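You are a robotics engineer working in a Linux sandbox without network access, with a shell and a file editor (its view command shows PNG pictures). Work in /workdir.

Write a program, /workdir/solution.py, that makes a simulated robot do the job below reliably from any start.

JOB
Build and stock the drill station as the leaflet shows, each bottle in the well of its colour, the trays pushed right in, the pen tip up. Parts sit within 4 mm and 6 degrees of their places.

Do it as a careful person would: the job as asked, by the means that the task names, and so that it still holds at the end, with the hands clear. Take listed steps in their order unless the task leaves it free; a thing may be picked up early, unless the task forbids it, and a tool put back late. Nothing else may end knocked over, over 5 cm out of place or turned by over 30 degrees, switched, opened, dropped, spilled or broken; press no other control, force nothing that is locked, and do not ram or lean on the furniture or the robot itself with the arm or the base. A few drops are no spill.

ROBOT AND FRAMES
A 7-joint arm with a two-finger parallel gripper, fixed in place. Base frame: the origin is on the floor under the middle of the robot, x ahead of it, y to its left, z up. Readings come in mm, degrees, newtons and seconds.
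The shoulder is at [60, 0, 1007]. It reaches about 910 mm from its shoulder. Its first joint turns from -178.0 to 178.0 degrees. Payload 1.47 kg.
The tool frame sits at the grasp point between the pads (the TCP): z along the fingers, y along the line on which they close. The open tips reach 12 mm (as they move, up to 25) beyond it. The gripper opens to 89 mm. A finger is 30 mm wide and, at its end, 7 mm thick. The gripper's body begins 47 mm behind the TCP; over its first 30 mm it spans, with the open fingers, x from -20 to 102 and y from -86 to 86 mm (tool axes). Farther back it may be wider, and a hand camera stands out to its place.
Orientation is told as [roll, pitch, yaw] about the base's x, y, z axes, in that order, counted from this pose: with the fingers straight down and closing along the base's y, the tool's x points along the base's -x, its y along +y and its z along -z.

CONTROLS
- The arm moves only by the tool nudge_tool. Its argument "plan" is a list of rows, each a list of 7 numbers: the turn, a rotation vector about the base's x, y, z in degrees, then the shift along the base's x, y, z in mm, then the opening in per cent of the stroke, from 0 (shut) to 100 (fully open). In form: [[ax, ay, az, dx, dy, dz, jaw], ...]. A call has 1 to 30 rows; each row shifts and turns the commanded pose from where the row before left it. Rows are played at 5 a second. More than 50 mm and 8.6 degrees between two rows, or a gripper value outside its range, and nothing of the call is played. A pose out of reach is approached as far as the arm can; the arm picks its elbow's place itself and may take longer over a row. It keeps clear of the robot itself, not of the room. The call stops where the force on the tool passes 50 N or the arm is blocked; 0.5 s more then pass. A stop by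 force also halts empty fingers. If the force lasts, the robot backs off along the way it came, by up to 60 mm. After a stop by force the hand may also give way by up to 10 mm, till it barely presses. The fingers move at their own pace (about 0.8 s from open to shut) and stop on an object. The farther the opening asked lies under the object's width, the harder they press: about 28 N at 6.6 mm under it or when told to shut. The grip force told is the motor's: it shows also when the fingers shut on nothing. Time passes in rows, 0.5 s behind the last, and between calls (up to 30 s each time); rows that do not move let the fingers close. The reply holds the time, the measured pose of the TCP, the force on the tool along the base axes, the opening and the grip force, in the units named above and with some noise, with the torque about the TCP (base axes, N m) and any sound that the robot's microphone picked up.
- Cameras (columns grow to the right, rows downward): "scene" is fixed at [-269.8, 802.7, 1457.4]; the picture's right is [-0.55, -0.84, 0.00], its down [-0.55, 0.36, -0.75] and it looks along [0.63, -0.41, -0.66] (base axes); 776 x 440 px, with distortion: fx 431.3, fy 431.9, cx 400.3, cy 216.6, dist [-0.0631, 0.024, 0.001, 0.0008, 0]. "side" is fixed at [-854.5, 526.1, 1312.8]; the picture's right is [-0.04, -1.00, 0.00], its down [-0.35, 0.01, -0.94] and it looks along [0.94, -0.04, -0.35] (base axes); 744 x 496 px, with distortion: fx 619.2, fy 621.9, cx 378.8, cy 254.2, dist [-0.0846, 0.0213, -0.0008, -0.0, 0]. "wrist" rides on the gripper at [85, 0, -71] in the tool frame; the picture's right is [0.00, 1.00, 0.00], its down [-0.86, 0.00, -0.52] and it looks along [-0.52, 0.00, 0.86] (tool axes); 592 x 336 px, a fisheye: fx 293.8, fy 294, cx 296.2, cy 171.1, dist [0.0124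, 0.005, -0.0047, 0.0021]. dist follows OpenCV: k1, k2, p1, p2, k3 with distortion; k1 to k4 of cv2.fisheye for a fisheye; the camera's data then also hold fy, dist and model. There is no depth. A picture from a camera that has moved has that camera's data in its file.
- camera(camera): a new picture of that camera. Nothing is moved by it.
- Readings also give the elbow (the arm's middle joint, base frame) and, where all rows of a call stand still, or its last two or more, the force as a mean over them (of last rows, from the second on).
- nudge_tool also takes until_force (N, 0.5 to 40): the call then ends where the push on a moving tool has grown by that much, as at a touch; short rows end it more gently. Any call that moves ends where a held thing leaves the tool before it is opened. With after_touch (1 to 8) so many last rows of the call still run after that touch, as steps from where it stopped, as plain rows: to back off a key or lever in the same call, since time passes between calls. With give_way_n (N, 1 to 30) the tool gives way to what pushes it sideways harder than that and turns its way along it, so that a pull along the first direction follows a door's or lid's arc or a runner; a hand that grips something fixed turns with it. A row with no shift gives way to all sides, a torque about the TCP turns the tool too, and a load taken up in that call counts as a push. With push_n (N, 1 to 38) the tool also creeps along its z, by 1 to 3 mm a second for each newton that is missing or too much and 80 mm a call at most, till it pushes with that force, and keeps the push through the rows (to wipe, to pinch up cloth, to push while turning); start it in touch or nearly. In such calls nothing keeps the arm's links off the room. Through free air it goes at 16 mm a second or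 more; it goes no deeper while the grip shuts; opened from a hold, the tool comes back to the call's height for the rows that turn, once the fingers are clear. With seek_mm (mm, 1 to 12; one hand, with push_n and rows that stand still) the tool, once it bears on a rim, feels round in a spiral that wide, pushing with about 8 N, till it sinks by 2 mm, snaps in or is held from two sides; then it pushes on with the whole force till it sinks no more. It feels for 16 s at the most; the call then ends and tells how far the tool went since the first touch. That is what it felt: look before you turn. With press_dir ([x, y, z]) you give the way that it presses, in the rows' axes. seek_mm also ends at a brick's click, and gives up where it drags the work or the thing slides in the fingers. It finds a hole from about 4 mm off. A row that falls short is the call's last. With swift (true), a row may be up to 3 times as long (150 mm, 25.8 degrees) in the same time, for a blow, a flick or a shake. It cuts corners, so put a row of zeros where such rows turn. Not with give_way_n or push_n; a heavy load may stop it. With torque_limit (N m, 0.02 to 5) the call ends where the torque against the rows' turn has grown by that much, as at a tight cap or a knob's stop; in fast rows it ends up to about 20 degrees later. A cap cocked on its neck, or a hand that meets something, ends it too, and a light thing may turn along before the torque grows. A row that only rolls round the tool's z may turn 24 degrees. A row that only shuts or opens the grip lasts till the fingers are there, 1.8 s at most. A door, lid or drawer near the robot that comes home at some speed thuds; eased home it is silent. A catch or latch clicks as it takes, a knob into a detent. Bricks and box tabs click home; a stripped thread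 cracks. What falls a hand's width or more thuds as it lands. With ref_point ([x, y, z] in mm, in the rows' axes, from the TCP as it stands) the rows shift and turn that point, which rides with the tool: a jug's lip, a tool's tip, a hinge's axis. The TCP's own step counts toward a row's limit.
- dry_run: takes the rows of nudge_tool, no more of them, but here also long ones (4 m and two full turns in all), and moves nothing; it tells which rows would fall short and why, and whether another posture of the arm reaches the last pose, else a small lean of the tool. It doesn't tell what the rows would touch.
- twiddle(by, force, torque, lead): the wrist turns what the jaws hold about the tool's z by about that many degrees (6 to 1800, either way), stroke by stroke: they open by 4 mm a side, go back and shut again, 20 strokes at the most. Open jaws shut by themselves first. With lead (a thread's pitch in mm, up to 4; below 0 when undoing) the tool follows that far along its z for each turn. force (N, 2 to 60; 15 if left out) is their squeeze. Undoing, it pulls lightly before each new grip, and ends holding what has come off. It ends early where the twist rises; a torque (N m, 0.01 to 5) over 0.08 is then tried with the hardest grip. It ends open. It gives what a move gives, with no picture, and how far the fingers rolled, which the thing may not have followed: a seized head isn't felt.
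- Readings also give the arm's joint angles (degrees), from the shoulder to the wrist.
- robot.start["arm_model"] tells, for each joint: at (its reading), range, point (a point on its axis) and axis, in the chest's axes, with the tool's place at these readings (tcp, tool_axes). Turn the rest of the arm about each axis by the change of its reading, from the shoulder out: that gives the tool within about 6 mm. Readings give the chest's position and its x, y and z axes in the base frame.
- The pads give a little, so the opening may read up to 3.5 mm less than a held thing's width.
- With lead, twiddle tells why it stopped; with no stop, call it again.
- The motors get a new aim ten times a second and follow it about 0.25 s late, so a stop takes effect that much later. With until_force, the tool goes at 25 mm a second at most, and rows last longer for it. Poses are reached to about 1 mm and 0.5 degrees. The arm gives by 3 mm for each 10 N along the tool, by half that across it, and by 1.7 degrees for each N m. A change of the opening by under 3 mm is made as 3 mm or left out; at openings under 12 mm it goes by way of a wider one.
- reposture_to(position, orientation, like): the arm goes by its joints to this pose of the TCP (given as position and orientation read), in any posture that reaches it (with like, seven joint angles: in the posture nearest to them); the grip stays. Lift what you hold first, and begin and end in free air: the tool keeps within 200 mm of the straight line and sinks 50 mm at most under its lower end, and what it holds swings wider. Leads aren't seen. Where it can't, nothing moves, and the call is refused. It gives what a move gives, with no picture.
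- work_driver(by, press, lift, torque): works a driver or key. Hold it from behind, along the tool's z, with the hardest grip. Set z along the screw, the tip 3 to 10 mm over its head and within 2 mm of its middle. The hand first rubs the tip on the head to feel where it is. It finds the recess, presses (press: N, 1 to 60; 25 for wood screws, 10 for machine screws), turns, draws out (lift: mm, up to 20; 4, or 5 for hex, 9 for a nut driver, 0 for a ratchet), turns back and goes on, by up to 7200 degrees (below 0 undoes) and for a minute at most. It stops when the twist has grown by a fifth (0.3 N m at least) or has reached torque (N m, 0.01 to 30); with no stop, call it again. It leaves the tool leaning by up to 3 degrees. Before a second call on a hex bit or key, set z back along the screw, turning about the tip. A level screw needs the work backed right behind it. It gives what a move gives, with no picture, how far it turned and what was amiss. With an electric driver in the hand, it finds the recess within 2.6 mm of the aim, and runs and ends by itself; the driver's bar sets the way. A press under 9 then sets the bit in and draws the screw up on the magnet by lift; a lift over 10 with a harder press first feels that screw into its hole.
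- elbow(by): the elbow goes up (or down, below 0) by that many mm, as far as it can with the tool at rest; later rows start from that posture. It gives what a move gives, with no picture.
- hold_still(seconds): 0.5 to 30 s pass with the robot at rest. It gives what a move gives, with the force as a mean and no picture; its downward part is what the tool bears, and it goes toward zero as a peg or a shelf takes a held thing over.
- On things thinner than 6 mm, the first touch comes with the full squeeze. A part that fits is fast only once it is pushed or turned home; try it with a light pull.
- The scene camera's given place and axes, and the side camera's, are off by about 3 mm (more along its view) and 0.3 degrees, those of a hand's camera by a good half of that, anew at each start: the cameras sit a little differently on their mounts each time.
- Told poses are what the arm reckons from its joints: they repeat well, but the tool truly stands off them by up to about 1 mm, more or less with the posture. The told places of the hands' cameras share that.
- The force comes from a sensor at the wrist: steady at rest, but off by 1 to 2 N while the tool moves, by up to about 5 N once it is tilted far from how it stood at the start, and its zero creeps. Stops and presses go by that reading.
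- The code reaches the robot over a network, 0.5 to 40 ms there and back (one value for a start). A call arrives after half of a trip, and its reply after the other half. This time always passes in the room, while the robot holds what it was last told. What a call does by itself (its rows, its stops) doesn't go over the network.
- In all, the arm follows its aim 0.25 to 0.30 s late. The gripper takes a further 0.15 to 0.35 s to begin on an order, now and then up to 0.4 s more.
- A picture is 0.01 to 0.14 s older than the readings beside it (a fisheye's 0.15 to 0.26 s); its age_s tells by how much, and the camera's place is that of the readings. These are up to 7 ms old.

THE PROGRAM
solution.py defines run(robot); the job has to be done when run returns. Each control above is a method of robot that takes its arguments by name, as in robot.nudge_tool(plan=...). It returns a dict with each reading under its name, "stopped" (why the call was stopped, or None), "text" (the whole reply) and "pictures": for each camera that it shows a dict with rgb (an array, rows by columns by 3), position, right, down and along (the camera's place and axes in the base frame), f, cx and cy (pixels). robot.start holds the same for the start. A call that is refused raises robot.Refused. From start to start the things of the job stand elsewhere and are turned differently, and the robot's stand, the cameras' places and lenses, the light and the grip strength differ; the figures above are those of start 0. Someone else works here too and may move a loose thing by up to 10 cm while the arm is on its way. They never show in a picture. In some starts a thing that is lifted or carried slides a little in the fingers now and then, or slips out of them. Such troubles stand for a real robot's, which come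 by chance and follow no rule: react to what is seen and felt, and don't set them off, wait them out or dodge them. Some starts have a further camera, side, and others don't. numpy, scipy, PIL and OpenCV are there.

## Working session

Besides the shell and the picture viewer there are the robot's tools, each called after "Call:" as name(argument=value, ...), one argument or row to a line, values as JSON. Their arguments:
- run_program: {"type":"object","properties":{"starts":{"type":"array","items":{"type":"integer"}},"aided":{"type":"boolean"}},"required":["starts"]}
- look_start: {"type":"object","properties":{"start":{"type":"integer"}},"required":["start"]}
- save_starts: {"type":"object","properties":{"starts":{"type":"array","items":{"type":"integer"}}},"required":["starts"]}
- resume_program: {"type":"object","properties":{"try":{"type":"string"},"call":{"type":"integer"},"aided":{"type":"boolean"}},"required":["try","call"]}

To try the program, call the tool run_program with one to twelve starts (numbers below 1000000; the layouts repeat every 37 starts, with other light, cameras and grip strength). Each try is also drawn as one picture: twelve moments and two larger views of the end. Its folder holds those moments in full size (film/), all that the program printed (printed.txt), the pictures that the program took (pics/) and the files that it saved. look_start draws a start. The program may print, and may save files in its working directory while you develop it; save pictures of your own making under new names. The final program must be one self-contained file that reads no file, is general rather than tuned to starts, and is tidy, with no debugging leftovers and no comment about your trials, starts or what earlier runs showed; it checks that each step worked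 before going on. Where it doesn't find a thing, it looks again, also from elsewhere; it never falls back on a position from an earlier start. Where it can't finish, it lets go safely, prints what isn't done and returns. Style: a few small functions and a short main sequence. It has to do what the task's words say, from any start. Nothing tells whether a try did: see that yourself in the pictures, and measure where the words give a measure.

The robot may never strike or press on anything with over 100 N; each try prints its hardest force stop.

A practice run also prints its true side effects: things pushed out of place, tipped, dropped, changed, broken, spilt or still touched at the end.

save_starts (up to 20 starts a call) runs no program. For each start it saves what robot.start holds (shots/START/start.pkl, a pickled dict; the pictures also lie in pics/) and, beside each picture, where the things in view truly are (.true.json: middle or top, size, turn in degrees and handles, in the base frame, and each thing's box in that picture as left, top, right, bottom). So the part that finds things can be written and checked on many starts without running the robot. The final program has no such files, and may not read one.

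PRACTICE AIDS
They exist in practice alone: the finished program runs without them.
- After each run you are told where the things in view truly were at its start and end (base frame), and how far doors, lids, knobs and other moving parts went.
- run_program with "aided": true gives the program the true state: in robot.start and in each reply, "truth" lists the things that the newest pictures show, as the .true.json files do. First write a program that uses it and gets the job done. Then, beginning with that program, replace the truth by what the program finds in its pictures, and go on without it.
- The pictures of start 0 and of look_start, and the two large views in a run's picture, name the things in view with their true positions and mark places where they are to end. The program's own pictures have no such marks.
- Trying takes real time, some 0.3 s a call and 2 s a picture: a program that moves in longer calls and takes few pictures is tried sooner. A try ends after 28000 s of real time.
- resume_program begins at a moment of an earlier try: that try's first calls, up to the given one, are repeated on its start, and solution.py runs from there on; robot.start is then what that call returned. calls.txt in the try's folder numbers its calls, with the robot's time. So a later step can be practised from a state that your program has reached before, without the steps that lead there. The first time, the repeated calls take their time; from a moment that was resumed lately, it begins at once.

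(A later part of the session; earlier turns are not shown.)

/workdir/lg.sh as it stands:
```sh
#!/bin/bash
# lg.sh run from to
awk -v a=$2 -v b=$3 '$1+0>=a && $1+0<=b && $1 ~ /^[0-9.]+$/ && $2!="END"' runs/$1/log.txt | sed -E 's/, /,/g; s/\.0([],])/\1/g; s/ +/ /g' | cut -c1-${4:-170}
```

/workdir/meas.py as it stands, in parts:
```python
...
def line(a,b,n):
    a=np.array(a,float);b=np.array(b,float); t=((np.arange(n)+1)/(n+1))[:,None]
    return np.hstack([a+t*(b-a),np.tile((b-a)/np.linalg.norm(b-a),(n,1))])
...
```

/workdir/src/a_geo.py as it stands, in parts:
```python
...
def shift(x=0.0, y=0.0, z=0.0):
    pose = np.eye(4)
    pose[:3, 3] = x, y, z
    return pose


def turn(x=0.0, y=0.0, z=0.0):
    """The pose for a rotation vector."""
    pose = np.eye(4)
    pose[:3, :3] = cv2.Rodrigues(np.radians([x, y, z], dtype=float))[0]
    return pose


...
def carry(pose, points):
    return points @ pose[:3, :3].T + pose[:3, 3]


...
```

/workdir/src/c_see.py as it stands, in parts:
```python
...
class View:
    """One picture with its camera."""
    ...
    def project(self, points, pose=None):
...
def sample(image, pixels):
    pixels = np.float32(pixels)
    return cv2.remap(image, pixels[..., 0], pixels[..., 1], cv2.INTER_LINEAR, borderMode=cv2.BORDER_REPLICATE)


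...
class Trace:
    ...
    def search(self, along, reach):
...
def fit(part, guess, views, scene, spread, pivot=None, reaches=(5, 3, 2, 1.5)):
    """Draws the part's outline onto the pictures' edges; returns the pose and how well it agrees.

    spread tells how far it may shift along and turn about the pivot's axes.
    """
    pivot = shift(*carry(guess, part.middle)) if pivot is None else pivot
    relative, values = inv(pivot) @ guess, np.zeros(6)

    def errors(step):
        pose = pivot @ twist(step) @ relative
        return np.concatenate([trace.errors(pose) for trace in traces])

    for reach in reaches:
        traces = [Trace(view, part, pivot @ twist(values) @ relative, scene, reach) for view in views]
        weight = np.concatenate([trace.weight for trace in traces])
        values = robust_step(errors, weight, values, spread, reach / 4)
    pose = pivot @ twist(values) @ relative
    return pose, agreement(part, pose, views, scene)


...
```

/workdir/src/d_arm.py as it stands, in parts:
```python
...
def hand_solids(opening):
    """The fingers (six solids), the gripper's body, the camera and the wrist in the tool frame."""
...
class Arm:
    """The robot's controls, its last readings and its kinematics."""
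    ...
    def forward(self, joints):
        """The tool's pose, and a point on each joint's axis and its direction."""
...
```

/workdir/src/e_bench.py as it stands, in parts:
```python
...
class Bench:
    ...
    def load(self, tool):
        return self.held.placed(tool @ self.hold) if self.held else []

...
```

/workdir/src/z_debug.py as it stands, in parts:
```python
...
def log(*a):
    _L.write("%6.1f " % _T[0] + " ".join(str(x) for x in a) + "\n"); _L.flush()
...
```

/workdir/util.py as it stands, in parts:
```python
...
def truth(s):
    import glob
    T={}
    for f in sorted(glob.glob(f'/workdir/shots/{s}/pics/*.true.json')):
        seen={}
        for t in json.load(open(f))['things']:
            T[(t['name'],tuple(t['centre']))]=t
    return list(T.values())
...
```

View /workdir/v/a.png

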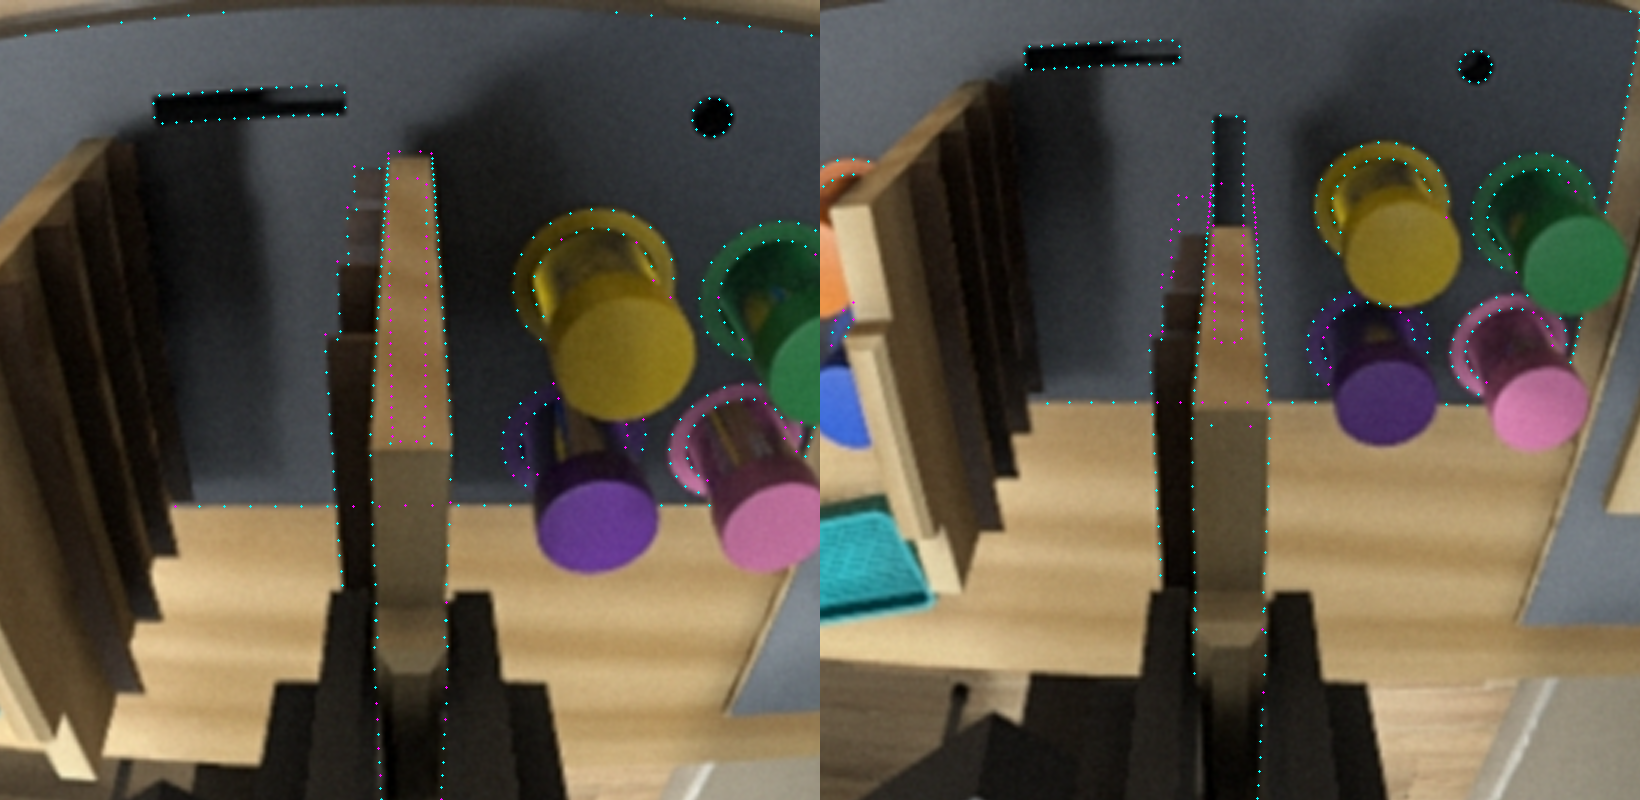

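```bash
cd /workdir; t=$(grep "PLAN orange" runs/017_start16/log.txt | head -1 | awk '{print int($1)}'); ./lg.sh 017_start16 $t $((t+30)) 200| head -16; grep "search\|END" runs/017_start16/log.txt | cut -c1-100 | head -24; echo; t=$(grep "does not go" runs/017_start36/log.txt | head -1 | awk '{print int($1)}'); ./lg.sh 017_start36 $((t-22)) $((t+45)) | cut -c1-150; grep -B6 "no grip" runs/017_start26/log.txt | cut -c1-150
```

```text
 105.9 glide [-132.3,13.2,117.4] err [0.3,-0.1,0.2] [0,0,0] F [0.4,-0.3,-0.5] w 38.1 J-1,145 
 105.9 fit track_base base pic 13 score 0.83 d [0.2,0,-0] [-0,-0,0]
 105.9 fit sits red bottle pic 13 score 0.70 d [-0.4,-0.1,-0.3] [0,-0.1,-0]
 105.9 PLAN orange bottle lean 35/55 cost 17.8 w 28.6 [-69,49,1,64,14,98,26] [-34,25,5,133,-109,-57,27]
 109.5 grip 44.6 -> 44.0 0.1 F [0.3,0,-0.6]
 111.8 swing [157.3,47.2,191.5] err [] [] F [0.1,-0.1,-0.3] w 44.0 J[-10,32,-13,75,7,102,86] dJ 0 
 114.7 swing [429.7,-148.3,100.8] err [-27.8,30.3,6.8] [1,0.2,2.9] F [0.1,-0.2,-0.2] w 44.0 J[-65,45,2,70,16,96,26] dJ 6 the arm was blocked (hand on something outside); the command
 114.7 SETBACK a move was stopped: the arm was blocked (hand on something outside); the commanded pose is now the measured one
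 115.8 grip 54.0 -> 53.9 0.0 F [0.1,0.1,-0.4]
 117.8 glide [429.8,-148.3,168.5] err [0.1,-0,0.6] [-0,-0.1,0] F [0.2,-0.3,-0.2] w 53.9 J16,27 
 120.4 swing [361.7,-164.4,203.1] err [-0.3,0.4,0.3] [-0,0.1,0.1] F [0.4,-0.4,-0.3] w 53.9 J[-55,-13,1,138,-3,35,-55] dJ 1 
 122.9 swing [387.8,-165.5,179.7] err [-0.2,0,0] [0.1,-0.3,0.2] F [0.3,0.1,-0.2] w 53.9 J[-50,2,-5,121,-0,52,-120] dJ 5 
 122.9 search orange bottle 2 ([410,-171.9,-10.8],'yaw -7 tilt 90.0 score 0.59')
 122.9 PLAN orange bottle lean 35/55 cost 21.2 w 28.6 [-68,50,1,62,14,99,24] [-34,25,5,133,-109,-57,27]
 127.0 grip 44.6 -> 44.0 0.0 F [-0.2,0,-0.3]
 131.1 swing [444.4,-171.5,102.5] err [-14.7,6.4,11.5] [7,-4.9,12.5] F [0.2,-0.1,-0.4] w 44.0 J[-66,42,0,73,13,93,10] dJ 14 the arm was blocked (hand on something outside); the command
   0.0  search base 3 ([0.0, 0.0, 0.0], 'yaw 0 tilt 0.0 score 0.67')
  18.1  search leaflet 6 ([87.0, 170.1, -12.1], 'yaw -5 tilt 0.0 score 0.72')
  35.6  search rack 9 ([298.9, 56.5, 0.0], 'yaw -5 tilt 0.0 score 0.62')
  35.6  search roof 9 ([224.0, -72.1, -16.0], 'yaw -6 tilt 0.0 score 0.84')
  35.6  search left side 9 ([268.7, 58.9, 0.6], 'yaw -6 tilt 0.0 score 0.62')
  35.6  search right side 9 ([209.1, 64.6, 0.8], 'yaw -5 tilt 0.0 score 0.67')
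  35.6  search blue tray 9 ([-187.9, 13.7, -16.0], 'yaw -162 tilt 0.0 score 0.67')
  35.6  search pink tray 9 ([-303.6, -28.9, -16.0], 'yaw -4 tilt 0.0 score 0.68')
  35.6  search yellow tray 9 ([-293.3, 125.8, -16.0], 'yaw -4 tilt 0.0 score 0.68')
  35.6  search teal tray 9 ([-202.9, -181.5, -16.0], 'yaw -162 tilt 0.0 score 0.58')
  35.6  search back 9 ([338.7, 52.3, 0.1], 'yaw -6 tilt 0.0 score 0.75')
  35.6  search red bottle 9 ([-436.3, -79.3, -7.7], 'yaw -186 tilt 90.0 score 0.49')
  35.6  search orange bottle 9 ([407.8, -170.7, -7.7], 'yaw -9 tilt 90.0 score 0.65')
  35.6  search yellow bottle 9 ([-418.9, 121.9, -7.7], 'yaw -185 tilt 90.0 score 0.65')
  35.6  search green bottle 9 ([326.1, -156.9, -16.0], 'yaw 1 tilt 0.0 score 0.68')
  35.6  search teal bottle 9 ([-390.4, -116.1, -16.0], 'yaw -181 tilt 0.0 score 0.69')
  35.6  search blue bottle 9 ([387.0, -76.4, -16.0], 'yaw -1 tilt 0.0 score 0.69')
  35.6  search purple bottle 9 ([318.8, -46.2, -16.0], 'yaw -1 tilt 0.0 score 0.68')
  35.6  search pink bottle 9 ([-396.5, 12.4, -16.0], 'yaw 1 tilt 0.0 score 0.51')
  35.6  search wax pot 9 ([231.3, -159.0, -15.0], 'yaw -179 tilt 3.6 score 0.73')
  35.6  search pen 9 ([397.9, 46.8, -0.0], 'yaw -8 tilt 0.0 score 0.66')
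 122.9  search orange bottle 2 ([410.0, -171.9, -10.8], 'yaw -7 tilt 90.0 score 0.59')
 139.0  search orange bottle 2 ([408.8, -171.3, -7.7], 'yaw -7 tilt 90.0 score 0.54')
 155.7  search orange bottle 2 ([409.1, -171.1, -7.7], 'yaw -7 tilt 90.0 score 0.52')

 537.0 glide [-203.9,-46.5,46.2] err [0.1,-0.3,-0] [0,-0.3,0.1] F [0.1,-0.1,-0.2] w 30.0 J-22,42 5 
 537.0 fit take blue tray pic 70 score 0.96 d [0.1,-0.4,0.1] [0,0,0.1]
 538.3 glide [-203.9,-46.5,46.4] err [-0.1,0,0.2] [0,-0.2,0] F [0.2,0,-0.1] w 30.0 J-22,42 
 540.5 glide [-204,-46.4,14.6] err [-0.2,0.2,0.2] [0,-0.2,0] F [-0.2,-0.2,-0.4] w 30.0 J-24,44 5 
 541.8 grip 0 -> 13.9 27.9 F [-0.1,-0.3,-0.3]
 543.7 glide [-203.7,-46.6,34.2] err [0.1,-0,-0.2] [0,-0.2,0.1] F [-0.1,0.1,-0.8] w 13.9 J-23,42 
 544.9 glide [-203.4,-47,98.8] err [0.4,-0.4,0.4] [0,-0.3,0.1] F [0.2,0,-0.6] w 13.9 J-20,38 
 546.1 swing [-99.1,-50.2,226.5] err [] [] F [-0.2,-0.1,-0.7] w 13.9 J[59,-0,-4,127,-12,20,21] dJ 2 
 547.3 swing [-0.3,-182.2,163.2] err [-0.3,-0.2,-0.2] [0.4,0,0.1] F [0,-0.2,-0.7] w 13.9 J[45,-19,-0,154,-2,20,2] dJ 1 
 547.3 fit tried blue tray pic 71 score 0.95 d [0.8,0.2,-0.4] [-0.4,-0,0]
 547.3 fit track_base base pic 71 score 0.91 d [-0.2,-0,0] [0,-0,0]
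 548.6 glide [-0.5,-182.4,163.8] err [0.3,-0.1,0.4] [0.1,0.1,0.3] F [-0.1,0.1,-0.6] w 13.9 J-1,2 
 554.0 glide [1.6,-180.5,44.8] err [2.3,1.8,1.3] [0.3,0.2,0.1] F [1.8,-0.6,1.3] w 13.9 J-28,23 6 
 554.0 fit tried blue tray pic 72 score 0.65 d [-1,-0.9,-4.2] [-2,0.1,-0.1]
 554.0 fit track_base base pic 72 score 0.62 d [0.6,1.7,0] [0,0,-0.2]
 555.5 glide [-2.5,-180.2,44.4] err [-2.7,-1.8,-1.2] [-0.4,-0.2,0.3] F [-0.6,0.2,-0.5] w 13.9 J-21,19 
 557.5 glide [-1.8,-176.4,45.1] err [-2.1,-12,-0.5] [-0,-0,-0.3] F [-1,-0.3,-0.5] w 13.9 J-20,19 3 STOP 8
 558.4 glide [-1.4,-182.5,44.6] err [0.4,-0.2,-0.5] [-0.1,0,0] F [0,-0.2,-0.5] w 13.9 J-18,17 
 558.4 SETBACK the blue tray does not go in
 561.6 glide [-1.2,-182,168.8] err [0.6,0.4,0.3] [-0.1,0,0] F [-0.3,-0.1,-0.7] w 13.9 J-54,41 
 561.6 ONWARD final [-0,42,10] lean 27
 563.5 swing [-0.2,-182.4,165.4] err [-0.5,-0.1,-0.2] [-0,-0,-0.1] F [-0.3,-0.1,-0.6] w 13.9 J[44,-20,2,155,-1,17,2] dJ 1 
 563.5 fit tried blue tray pic 73 score 0.80 d [-0.2,-0,0.7] [0.5,-0.2,0.4]
 563.5 fit track_base base pic 73 score 0.87 d [-0.6,-1.8,0] [0,-0,0.2]
 564.8 glide [0.6,-181.9,165.7] err [0.4,0.2,0.1] [0.1,0.2,0.1] F [0.1,0.1,-0.5] w 13.9 J0,1 
 570.6 glide [0.7,-181,47.4] err [0.6,1.1,2] [0.2,0.2,0.1] F [0.9,0.3,0.9] w 13.9 J-82,71 6 
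 570.6 fit tried blue tray pic 74 score 0.95 d [0.1,-0.4,2.7] [1.8,0.1,-0.3]
 570.6 fit track_base base pic 74 score 0.79 d [-0.2,-1.1,-0.1] [0,0,0]
 571.9 glide [-0.7,-178.2,42.6] err [-1,-1.3,-1.9] [-0.2,0.1,-0.1] F [-0.8,-0.8,-1.3] w 13.9 J-56,47 
 577.5 glide [0.6,-162.9,44.8] err [0.4,0,0.3] [-0.1,0.1,0.4] F [0,0,-0.9] w 13.9 J-49,41 3 
 582.2 glide [0.2,-81.3,44.5] err [-0.1,-0.4,0] [-0.1,0.1,0.3] F [0,0.1,-0.6] w 13.9 J-42,34 3 
 583.9 glide [0.4,-75.4,44.2] err [0.2,-0.5,-0.3] [-0.1,0.1,0.3] F [0,0,-0.5] w 13.9 J-42,34 2.5 
 586.1 glide [0.1,-75.5,41.4] err [-0.1,-0.5,1.9] [-0.1,0.1,0.4] F [-0.1,-0.2,-0.1] w 13.9 J-43,35 2 STOP 9
 587.7 grip 23.9 -> 24.1 0.0 F [0,-0.1,-0.2]
 589.0 glide [0.2,-100.1,41.3] err [0.1,0.3,-0.1] [0,0,0] F [0.3,-0.1,-0.4] w 24.1 J-44,37 
 590.7 glide [-0.2,-160.5,164.4] err [-0.3,-0,-0] [0.1,0,-0.1] F [0.2,0,-0.5] w 24.1 J27,-19 
 590.7 fit track_base base pic 75 score 0.92 d [0.2,1.2,0] [0,-0,-0]
 590.7 fit sits blue tray pic 75 score 0.69 d [0,0.1,-0] [-0,-0,0.2]
 590.7 PLAN pink tray lean 15/15 cost 8.0 w 13.8 [85,8,-3,130,-17,31,51] [45,-14,0,145,-1,34,2]
 593.2 grip 29.8 -> 30.0 0.1 F [-0.1,-0.1,-0.6]
 594.8 swing [-161.9,-162.1,147.9] err [] [] F [0,0.3,-0.5] w 30.0 J[44,-5,20,139,5,26,16] dJ 1 
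 596.2 swing [-288.6,-204.8,97.2] err [-0.4,-0.6,-0] [-0,0.1,0.1] F [0.3,-0.1,-0.3] w 30.0 J[83,8,-1,130,-18,31,52] dJ 2 
 596.2 fit take pink tray pic 76 score 0.85 d [0.1,-0.2,0.5] [0,0,0.2]
 597.5 glide [-288.4,-204.6,97.4] err [-0.5,-0.1,0.2] [-0,0.2,-0.1] F [0.3,0.1,-0.5] w 30.0 J-17,51 
 600.7 glide [-287.3,-204.3,45.5] err [0.7,0.2,-0.2] [-0.1,0.2,-0.1] F [0,0.3,-0.2] w 30.0 J-21,55 5 
 600.7 fit take pink tray pic 77 score 0.97 d [-0.1,0,0] [0,0,-0]
 602.0 glide [-287.7,-204.4,45.6] err [0.4,0,-0.1] [-0,0.2,-0.1] F [0,0.2,-0.2] w 30.0 J-21,55 
 613.9    grip 23.8 -> 24.0 0.1 F [0.1, 0.1, 0.2]
 615.2    glide [84.4, -135.1, 29.4] err [-0.0, -0.4, 0.2] [0.1, -0.1, -0.0] F [0.1, 0.2, -0.1] w 24.0 J2,67  
 616.4    glide [84.2, -135.3, 88.4] err [-0.2, -0.6, 0.2] [-0.2, -0.2, 0.0] F [0.0, 0.0, -0.2] w 24.0 J1,68  
 618.7    swing [16.9, -169.0, 211.3] err [-0.0, 0.1, -0.1] [0.2, 0.1, 0.1] F [0.4, 0.1, -0.3] w 24.0 J[-5.0, -78.0, 0.0, 171.0, -1.0, 66.0, -6.0] dJ 
 621.0    swing [-3.0, -135.0, 182.3] err [-0.2, 0.1, -0.1] [0.0, 0.0, -0.1] F [-0.1, 0.3, 0.1] w 24.0 J[1.0, -48.0, -1.0, 160.0, -1.0, 63.0, -60.0] d
 621.0  search blue tray 2 ([-29.0, -133.0, -28.1], 'yaw 89 tilt 0.0 score 0.72')
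 621.0 SETBACK no grip leads from where the blue tray is to its place
```

View /workdir/runs/017_start16/film.png

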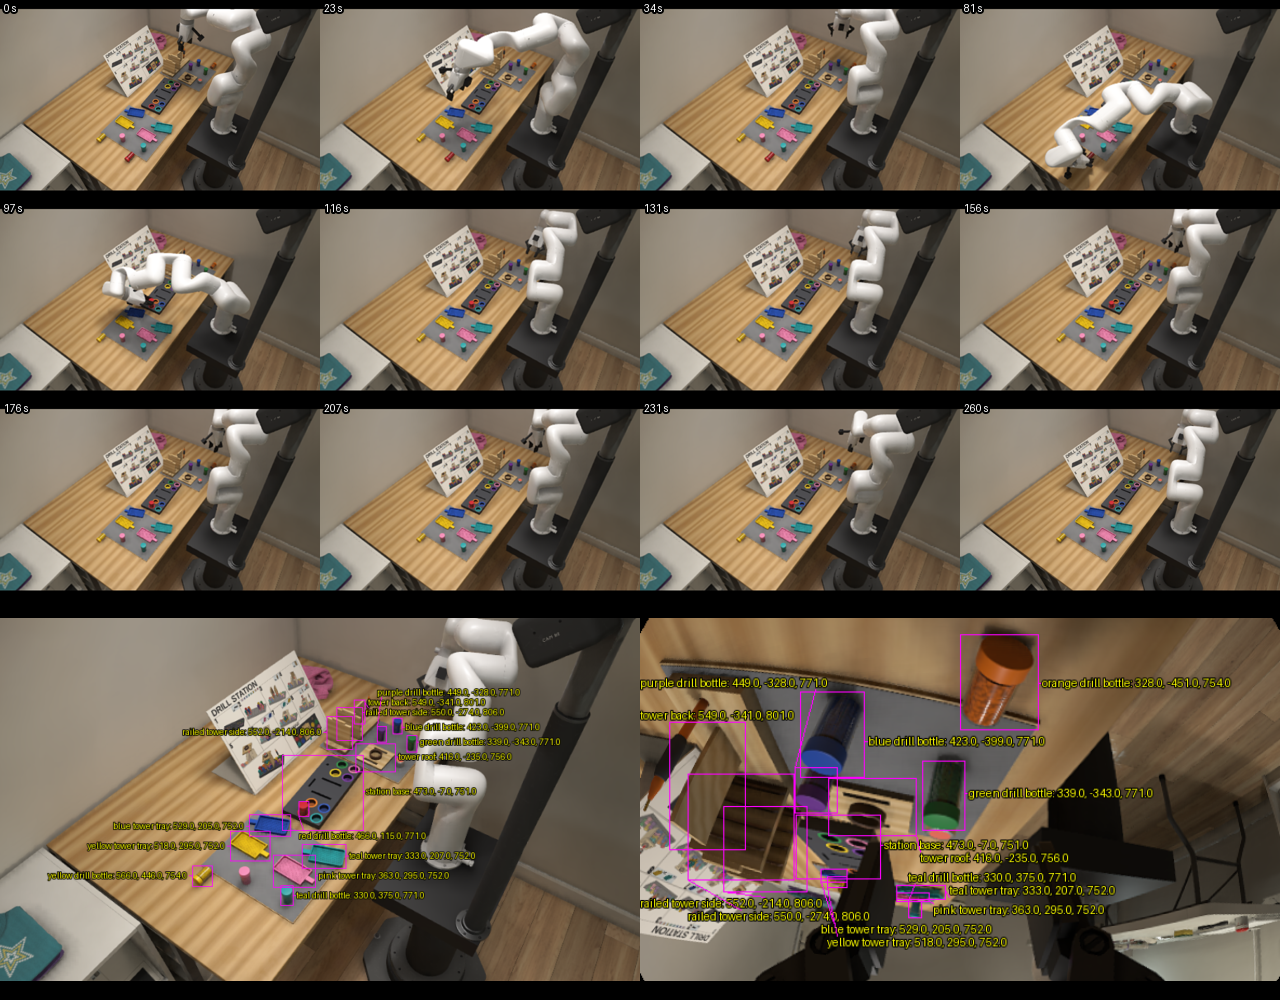

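```bash
cd /workdir; python - <<'EOF'
from dev import *
import re
class Rb: pass
r=Rb(); r.start=dict(load(16)); r.start.update(pickle.load(open('runs/017_start16/start.pkl','rb'))); arm=Arm(r)
for l in open('runs/017_start16/log.txt'):
    if 'blocked' in l and 'swing' in l:
        q=np.array(eval(re.search(r'J(\[[^\]]*\])',l).group(1))); T,piv,_=arm.forward(q)
        P=[carry(T,s.corners) for s in hand_solids(44)]
        print(q, 'min y per solid',[int(p[:,1].min()) for p in P[6:]],'wrist',piv[5].round())
ims=[]
for s in range(37):
    im=load(s)['pictures']['scene']['rgb']; im=cv2.resize(im,(330,187),interpolation=cv2.INTER_AREA).copy(); cv2.putText(im,str(s),(4,20),0,.7,(255,255,0),2); ims.append(im)
ims+=[ims[0]*0]*5
cv2.imwrite('v/a.png',np.vstack([np.hstack(ims[i:i+6]) for i in range(0,42,6)])[...,::-1])
EOF
```

```text
[-65.  45.   2.  70.  16.  96.  26.] min y per solid [-623, -490, -576, -597] wrist [ 319. -527. 1103.]
[-66.  42.   0.  73.  13.  93.  10.] min y per solid [-635, -504, -595, -619] wrist [ 295. -528. 1115.]
[-66.  42.   1.  72.  13.  94.  15.] min y per solid [-630, -500, -592, -615] wrist [ 301. -527. 1121.]
[-66.  45.   0.  68.  13.  95.  10.] min y per solid [-645, -515, -605, -629] wrist [ 300. -539. 1115.]
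[-66.  42.   1.  73.  13.  93.  13.] min y per solid [-630, -500, -591, -614] wrist [ 301. -526. 1115.]
[-66.  45.   0.  68.  13.  95.  10.] min y per solid [-645, -515, -605, -629] wrist [ 300. -539. 1115.]
[-66.  42.   0.  73.  14.  93.  13.] min y per solid [-632, -503, -594, -617] wrist [ 295. -528. 1115.]
[-66.  45.   1.  68.  13.  95.  11.] min y per solid [-642, -511, -602, -625] wrist [ 305. -536. 1115.]
[-66.  42.   1.  72.  13.  94.  13.] min y per solid [-631, -501, -592, -615] wrist [ 301. -527. 1121.]
[-66.  45.   0.  68.  13.  95.   9.] min y per solid [-646, -515, -605, -629] wrist [ 300. -539. 1115.]
```

View /workdir/v/a.png

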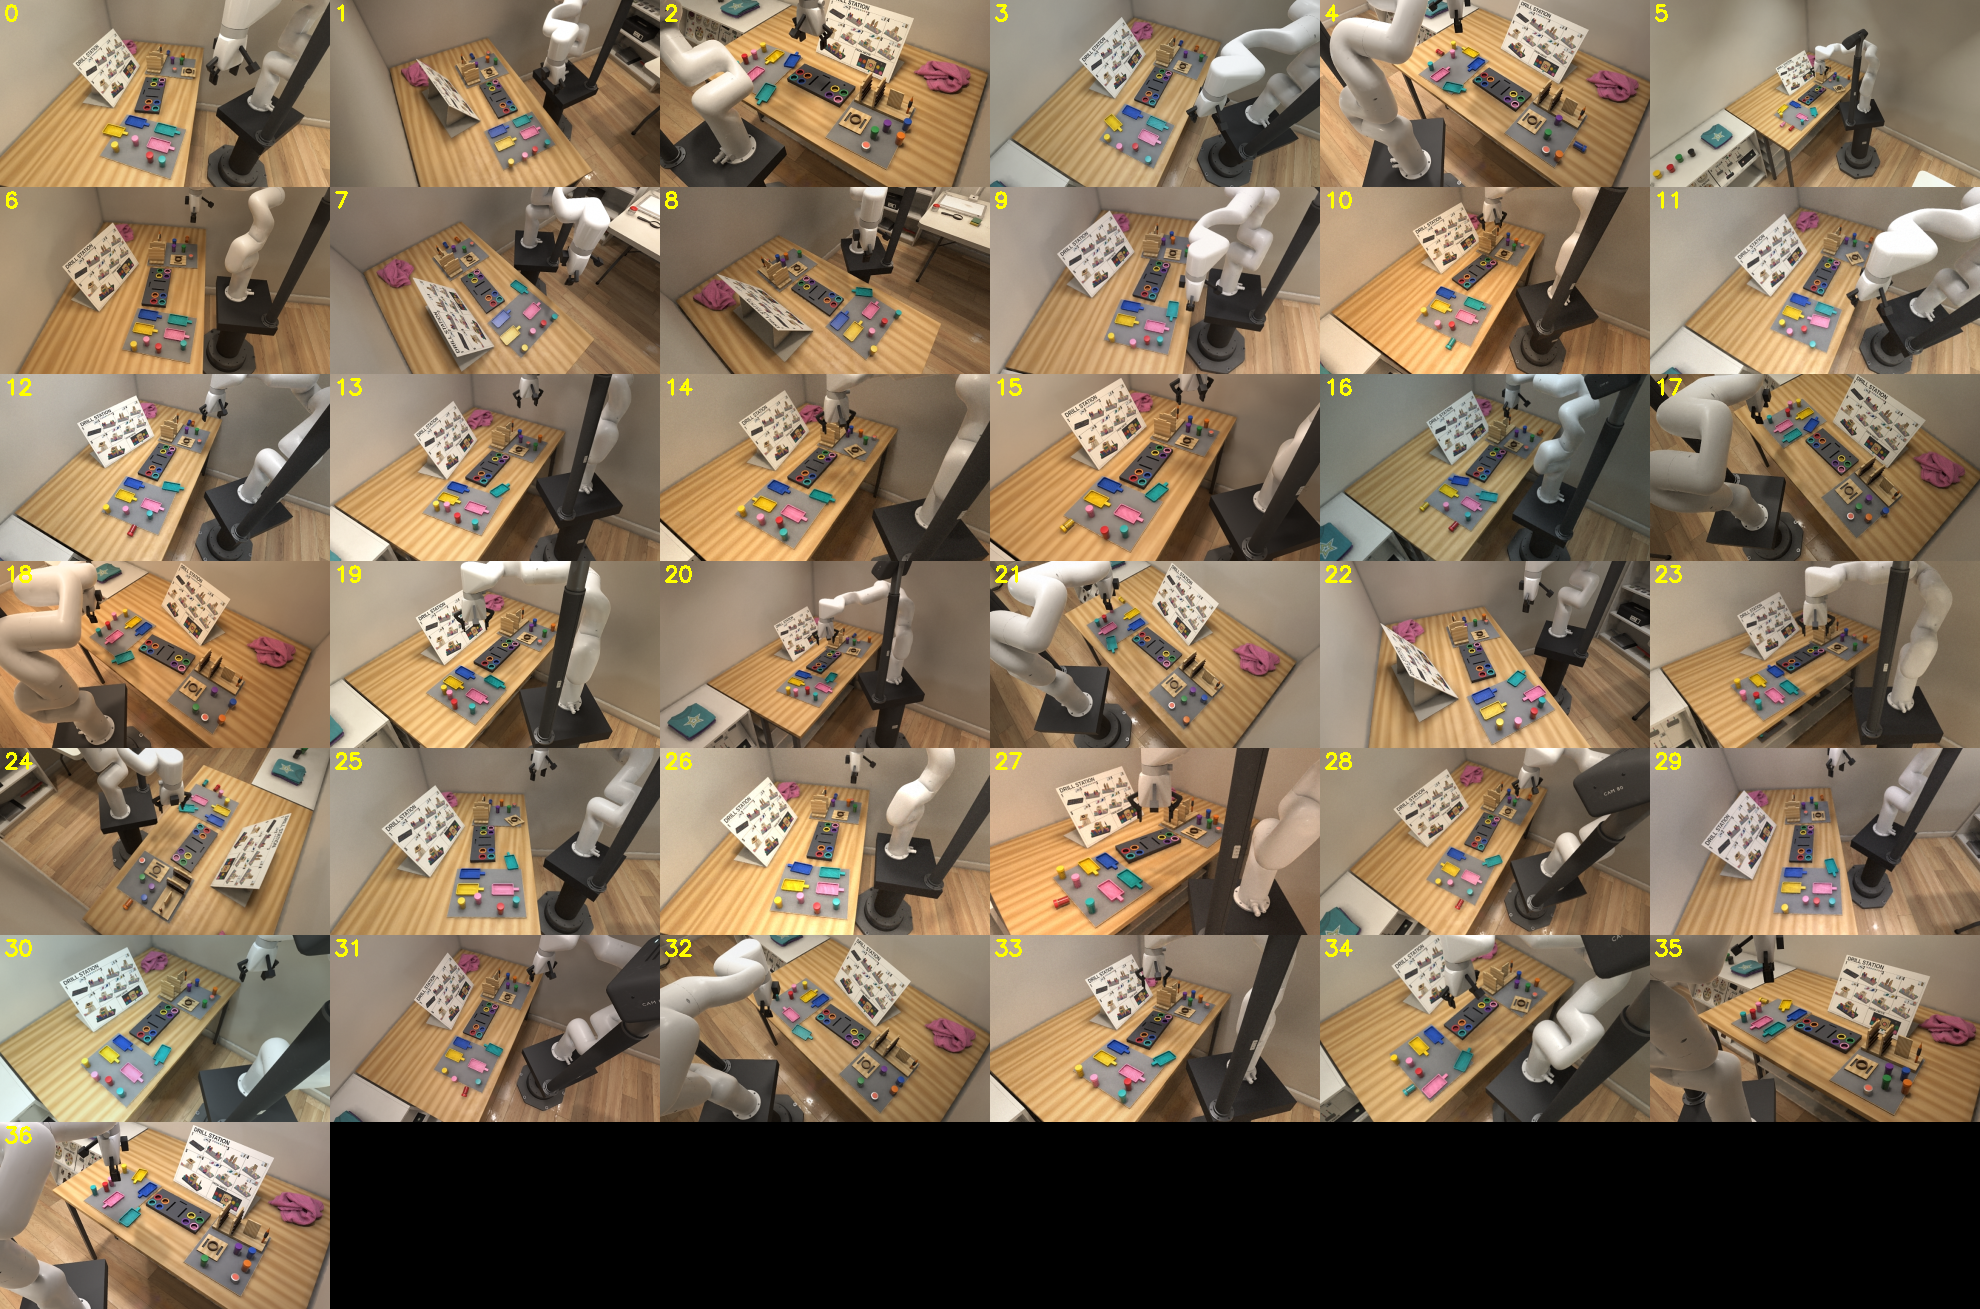

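```bash
cd /workdir; python - <<'EOF'
from dev import *
ims=[]
for s in (7,24,35,2):
    b=[t for t in truth(s) if t['name']=='station base'][0]; sd=[t for t in truth(s) if 'back' in t['name']][0]
    P=shift(*b['centre'][:2],740)@turn(z=sd['yaw'] if abs((sd['yaw']-b['yaw']+180)%360-180)<90 else sd['yaw']+180)
    v=View(load(s)['pictures']['scene']); xs=np.arange(-800,800,2.); ys=np.arange(600,-400,-2.)
    G=carry(P,np.dstack(np.broadcast_arrays(xs,ys[:,None],0.)))
    im=sample(v.lens['rgb'],v.project(G)).copy()
    for x in range(-700,800,100): cv2.line(im,((x+800)//2,0),((x+800)//2,500),(0,255,255) if x%500 else (255,0,0),1)
    for y in range(-300,600,100): cv2.line(im,(0,(600-y)//2),(800,(600-y)//2),(0,255,255) if y%500 else (255,0,0),1)
    ims.append(im)
cv2.imwrite('v/a.png',np.vstack([np.hstack(ims[:2]),np.hstack(ims[2:])])[...,::-1])
out=[]
for s in range(37):
    b=[t for t in truth(s) if t['name']=='station base'][0]; sd=[t for t in truth(s) if 'back' in t['name']][0]
    y=round(sd['yaw']/45)*45; y=y if abs((y-b['yaw']+180)%360-180)<90 else y+180
    P=shift(*b['centre'][:2],740)@turn(z=y)
    out.append([b['yaw']-y,sd['yaw']-y,*carry(inv(P),np.array(sd['centre']))[:2],*carry(inv(P),np.array([60,0,0]))[:2]])
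out=np.array(out); print(out.min(0).round(),out.max(0).round())
EOF
```

```text
[ -10.   -4.  325.   33.  -76. -612.] [   7.    3.  356.   85.  141. -395.]
```

View /workdir/v/a.png

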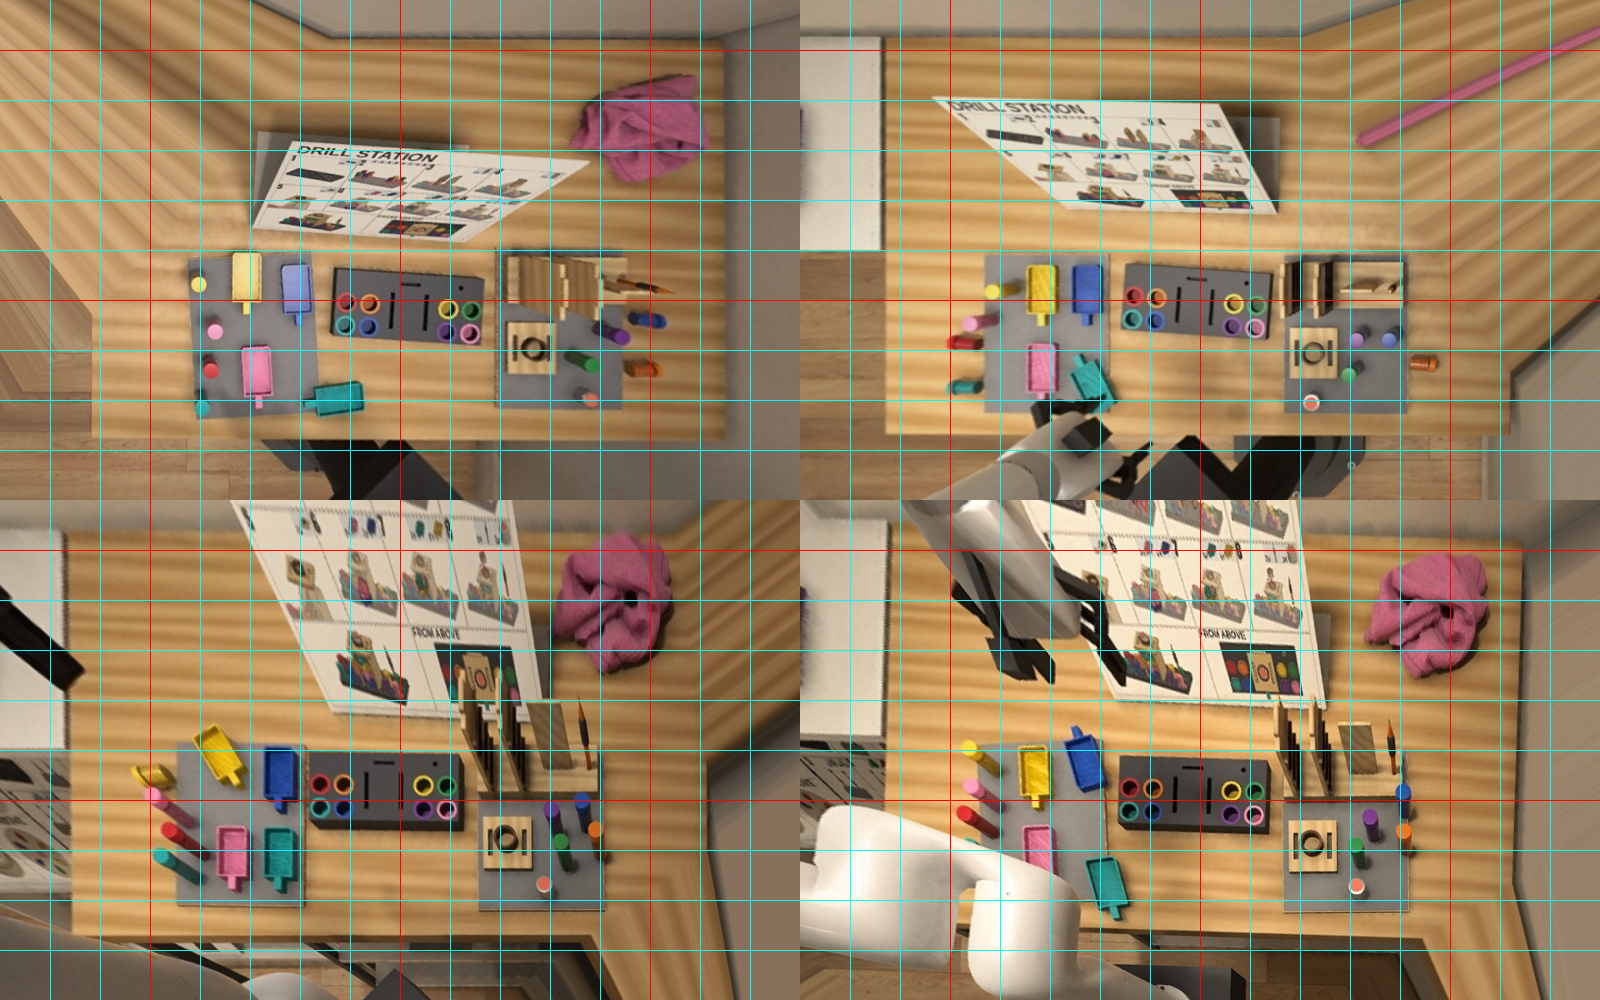

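```bash
cd /workdir; ls runs/017_start14 runs/017_start14/film | head -40; ls runs/017_start14/pics | tail -4; cat runs/017_start14/printed.txt | cut -c1-200; grep END runs/017_start14/log.txt | tr '\n' ';' | cut -c1-1200; cat t8.py; cat start0/pics/000_scene.json | head -c 600
```

```text
runs/017_start14:
calls.txt
film
film.png
log.txt
pics
printed.txt
solution.py
start.pkl
states.pkl

runs/017_start14/film:
00_0s.png
01_28s.png
02_94s.png
03_121s.png
04_151s.png
05_215s.png
06_281s.png
07_386s.png
08_478s.png
09_595s.png
10_817s.png
11_879s.png
581_wrist.json
581_wrist.png
590_wrist.json
590_wrist.png
the arm finds no way
the yellow tray slipped out of the fingers
the yellow tray has shifted in the fingers
 878.6 END base [0.0, 0.0, 0.0]; 878.6 END leaflet [74.9, 201.4, -18.8]; 878.6 END rack [300.2, 48.9, -0.6]; 878.6 END roof [-0.1, -7.4, 94.3]; 878.6 END left side [-33.5, -7.0, 0.2]; 878.6 END right side [33.3, -6.9, 0.5]; 878.6 END blue tray [0.2, 40.2, 9.9]; 878.6 END pink tray [0.1, 42.5, 31.0]; 878.6 END yellow tray [0.2, 42.3, 52.0]; 878.6 END teal tray [-0.5, 41.8, 73.0]; 878.6 END back [0.7, 45.4, 0.4]; 878.6 END red bottle [-121.1, 2.1, -16.2]; 878.6 END orange bottle [-75.2, 2.0, -15.5]; 878.6 END yellow bottle [75.9, 1.7, -15.9]; 878.6 END green bottle [120.7, 1.9, -16.1]; 878.6 END teal bottle [-121.5, -43.0, -16.2]; 878.6 END blue bottle [-75.4, -42.4, -16.0]; 878.6 END purple bottle [75.6, -42.7, -16.3]; 878.6 END pink bottle [120.9, -42.5, -15.6]; 878.6 END wax pot [-0.4, -7.8, 101.7]; 878.6 END pen [97.6, 44.3, -3.3];
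from dev import *
class R: 
    def __init__(s,k): s.start=load(k)
LF=pickle.load(open('leaflets.pkl','rb'))
def world(s):
    bench=Bench(R(s)); steps=leaflet_steps(); T=truth(s); N={p.name:p for p,_ in steps}
    b=[t for t in T if t['name']=='station base'][0]; bench.base.pose=shift(*b['centre'][:2],762)@turn(z=b['yaw'])
    sides=sorted([t for t in T if 'side' in t['name']],key=lambda t:norm(np.array(t['centre'])-b['centre']))
    for n,t in zip(('left side','right side'),sides): N[n].pose=shift(*t['centre'][:2],762)@turn(z=t['yaw'])@shift(-3)
    rack=rack_part(); rack.pose=N['left side'].pose@shift(90); N['back'].pose=rack.pose@shift(40); N['pen'].pose=rack.pose@shift(100)
    for t in T:
        w=t['name'].split(); c=t['centre']
        if w[-1]=='tray': N[w[0]+' tray'].pose=shift(*c[:2],746)@turn(z=t['yaw'])@shift(0,60)
        if w[-1]=='roof': N['roof'].pose=shift(*c[:2],746)@turn(z=t['yaw'])
        if w[-1]=='bottle':
            p=N[w[0]+' bottle']
            if c[2]>762: p.pose=shift(*c[:2],746)
            else:
                out=np.sign((inv(bench.base.pose)@np.r_[c,1])[0]); p.pose=shift(*c)@turn(z=b['yaw']+(0 if out>0 else 180))@turn(y=90)@shift(z=-25.4)
    L=leaflet_part(); L.pose=LF[s] if s not in(2,34) else None
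    bench.things+=[p for p,_ in steps]+[rack,L]
    return bench,steps
if __name__=='__main__':
  ONLY=[a for a in sys.argv[1:] if not a.isdigit()]
  for s in [int(a) for a in sys.argv[1:] if a.isdigit()]:
    bench,steps=world(s); t0=time.time(); out=[]
    for p,seat in steps:
        if p.pose is not None and (len(ONLY)==0 or any(o in p.name for o in ONLY)):
            for leg in range(3):
                try:
                    pl=plan_move(bench,p,seat)
                    r1=bench.route(pl.start); bench.arm.joints=pl.start; bench.held=p; bench.hold=inv(pl.grip.tool); bench.arm.opening=pl.grip.width
                    r2=bench.route(pl.end); bench.arm.joints=pl.end; bench.held=None
                except Setback as e: out.append(f'!!{p.name}:{e}'); bench.held=None; break
                if pl.cost>5 or pl.seat is not seat or len(r1)>3 or len(r2)>3: out.append('%s%s %d/%d c%.0f%s%s'%(p.name.replace(' bottle','').replace(' tray','T').replace(' side',''),'' if pl.seat is seat else '[PARK]',lean(pl.taking.tool),lean(pl.placing.tool),pl.cost,('F' if abs(pl.start[4])>100 else '')+('f' if abs(pl.end[4])>100 else '')+('H' if 'tray' in p.name and pl.grip.tool[1,0]<0 else ''),'' if len(r1)+len(r2)==2 else ' v%d%d'%(len(r1),len(r2))))
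                if ONLY: out.append(str(pl.end.round().astype(int).tolist()))
                p.pose=bench.base.pose@pl.goal
                if pl.seat is seat: break
        p.pose=bench.base.pose@seat.pose
    print(s,'%.0fs'%(time.time()-t0),' | '.join(out),flush=True)
{"position": [-269.8, 802.7, 1457.4], "right": [-0.5462, -0.8377, 0.0], "down": [-0.5549, 0.3618, -0.7491], "along": [0.6275, -0.4091, -0.6625], "f": 431.3, "cx": 400.3, "cy": 216.6, "fy": 431.9, "dist": [-0.0631, 0.024, 0.001, 0.0008, 0], "model": "radial", "age_s": 0.118}
```

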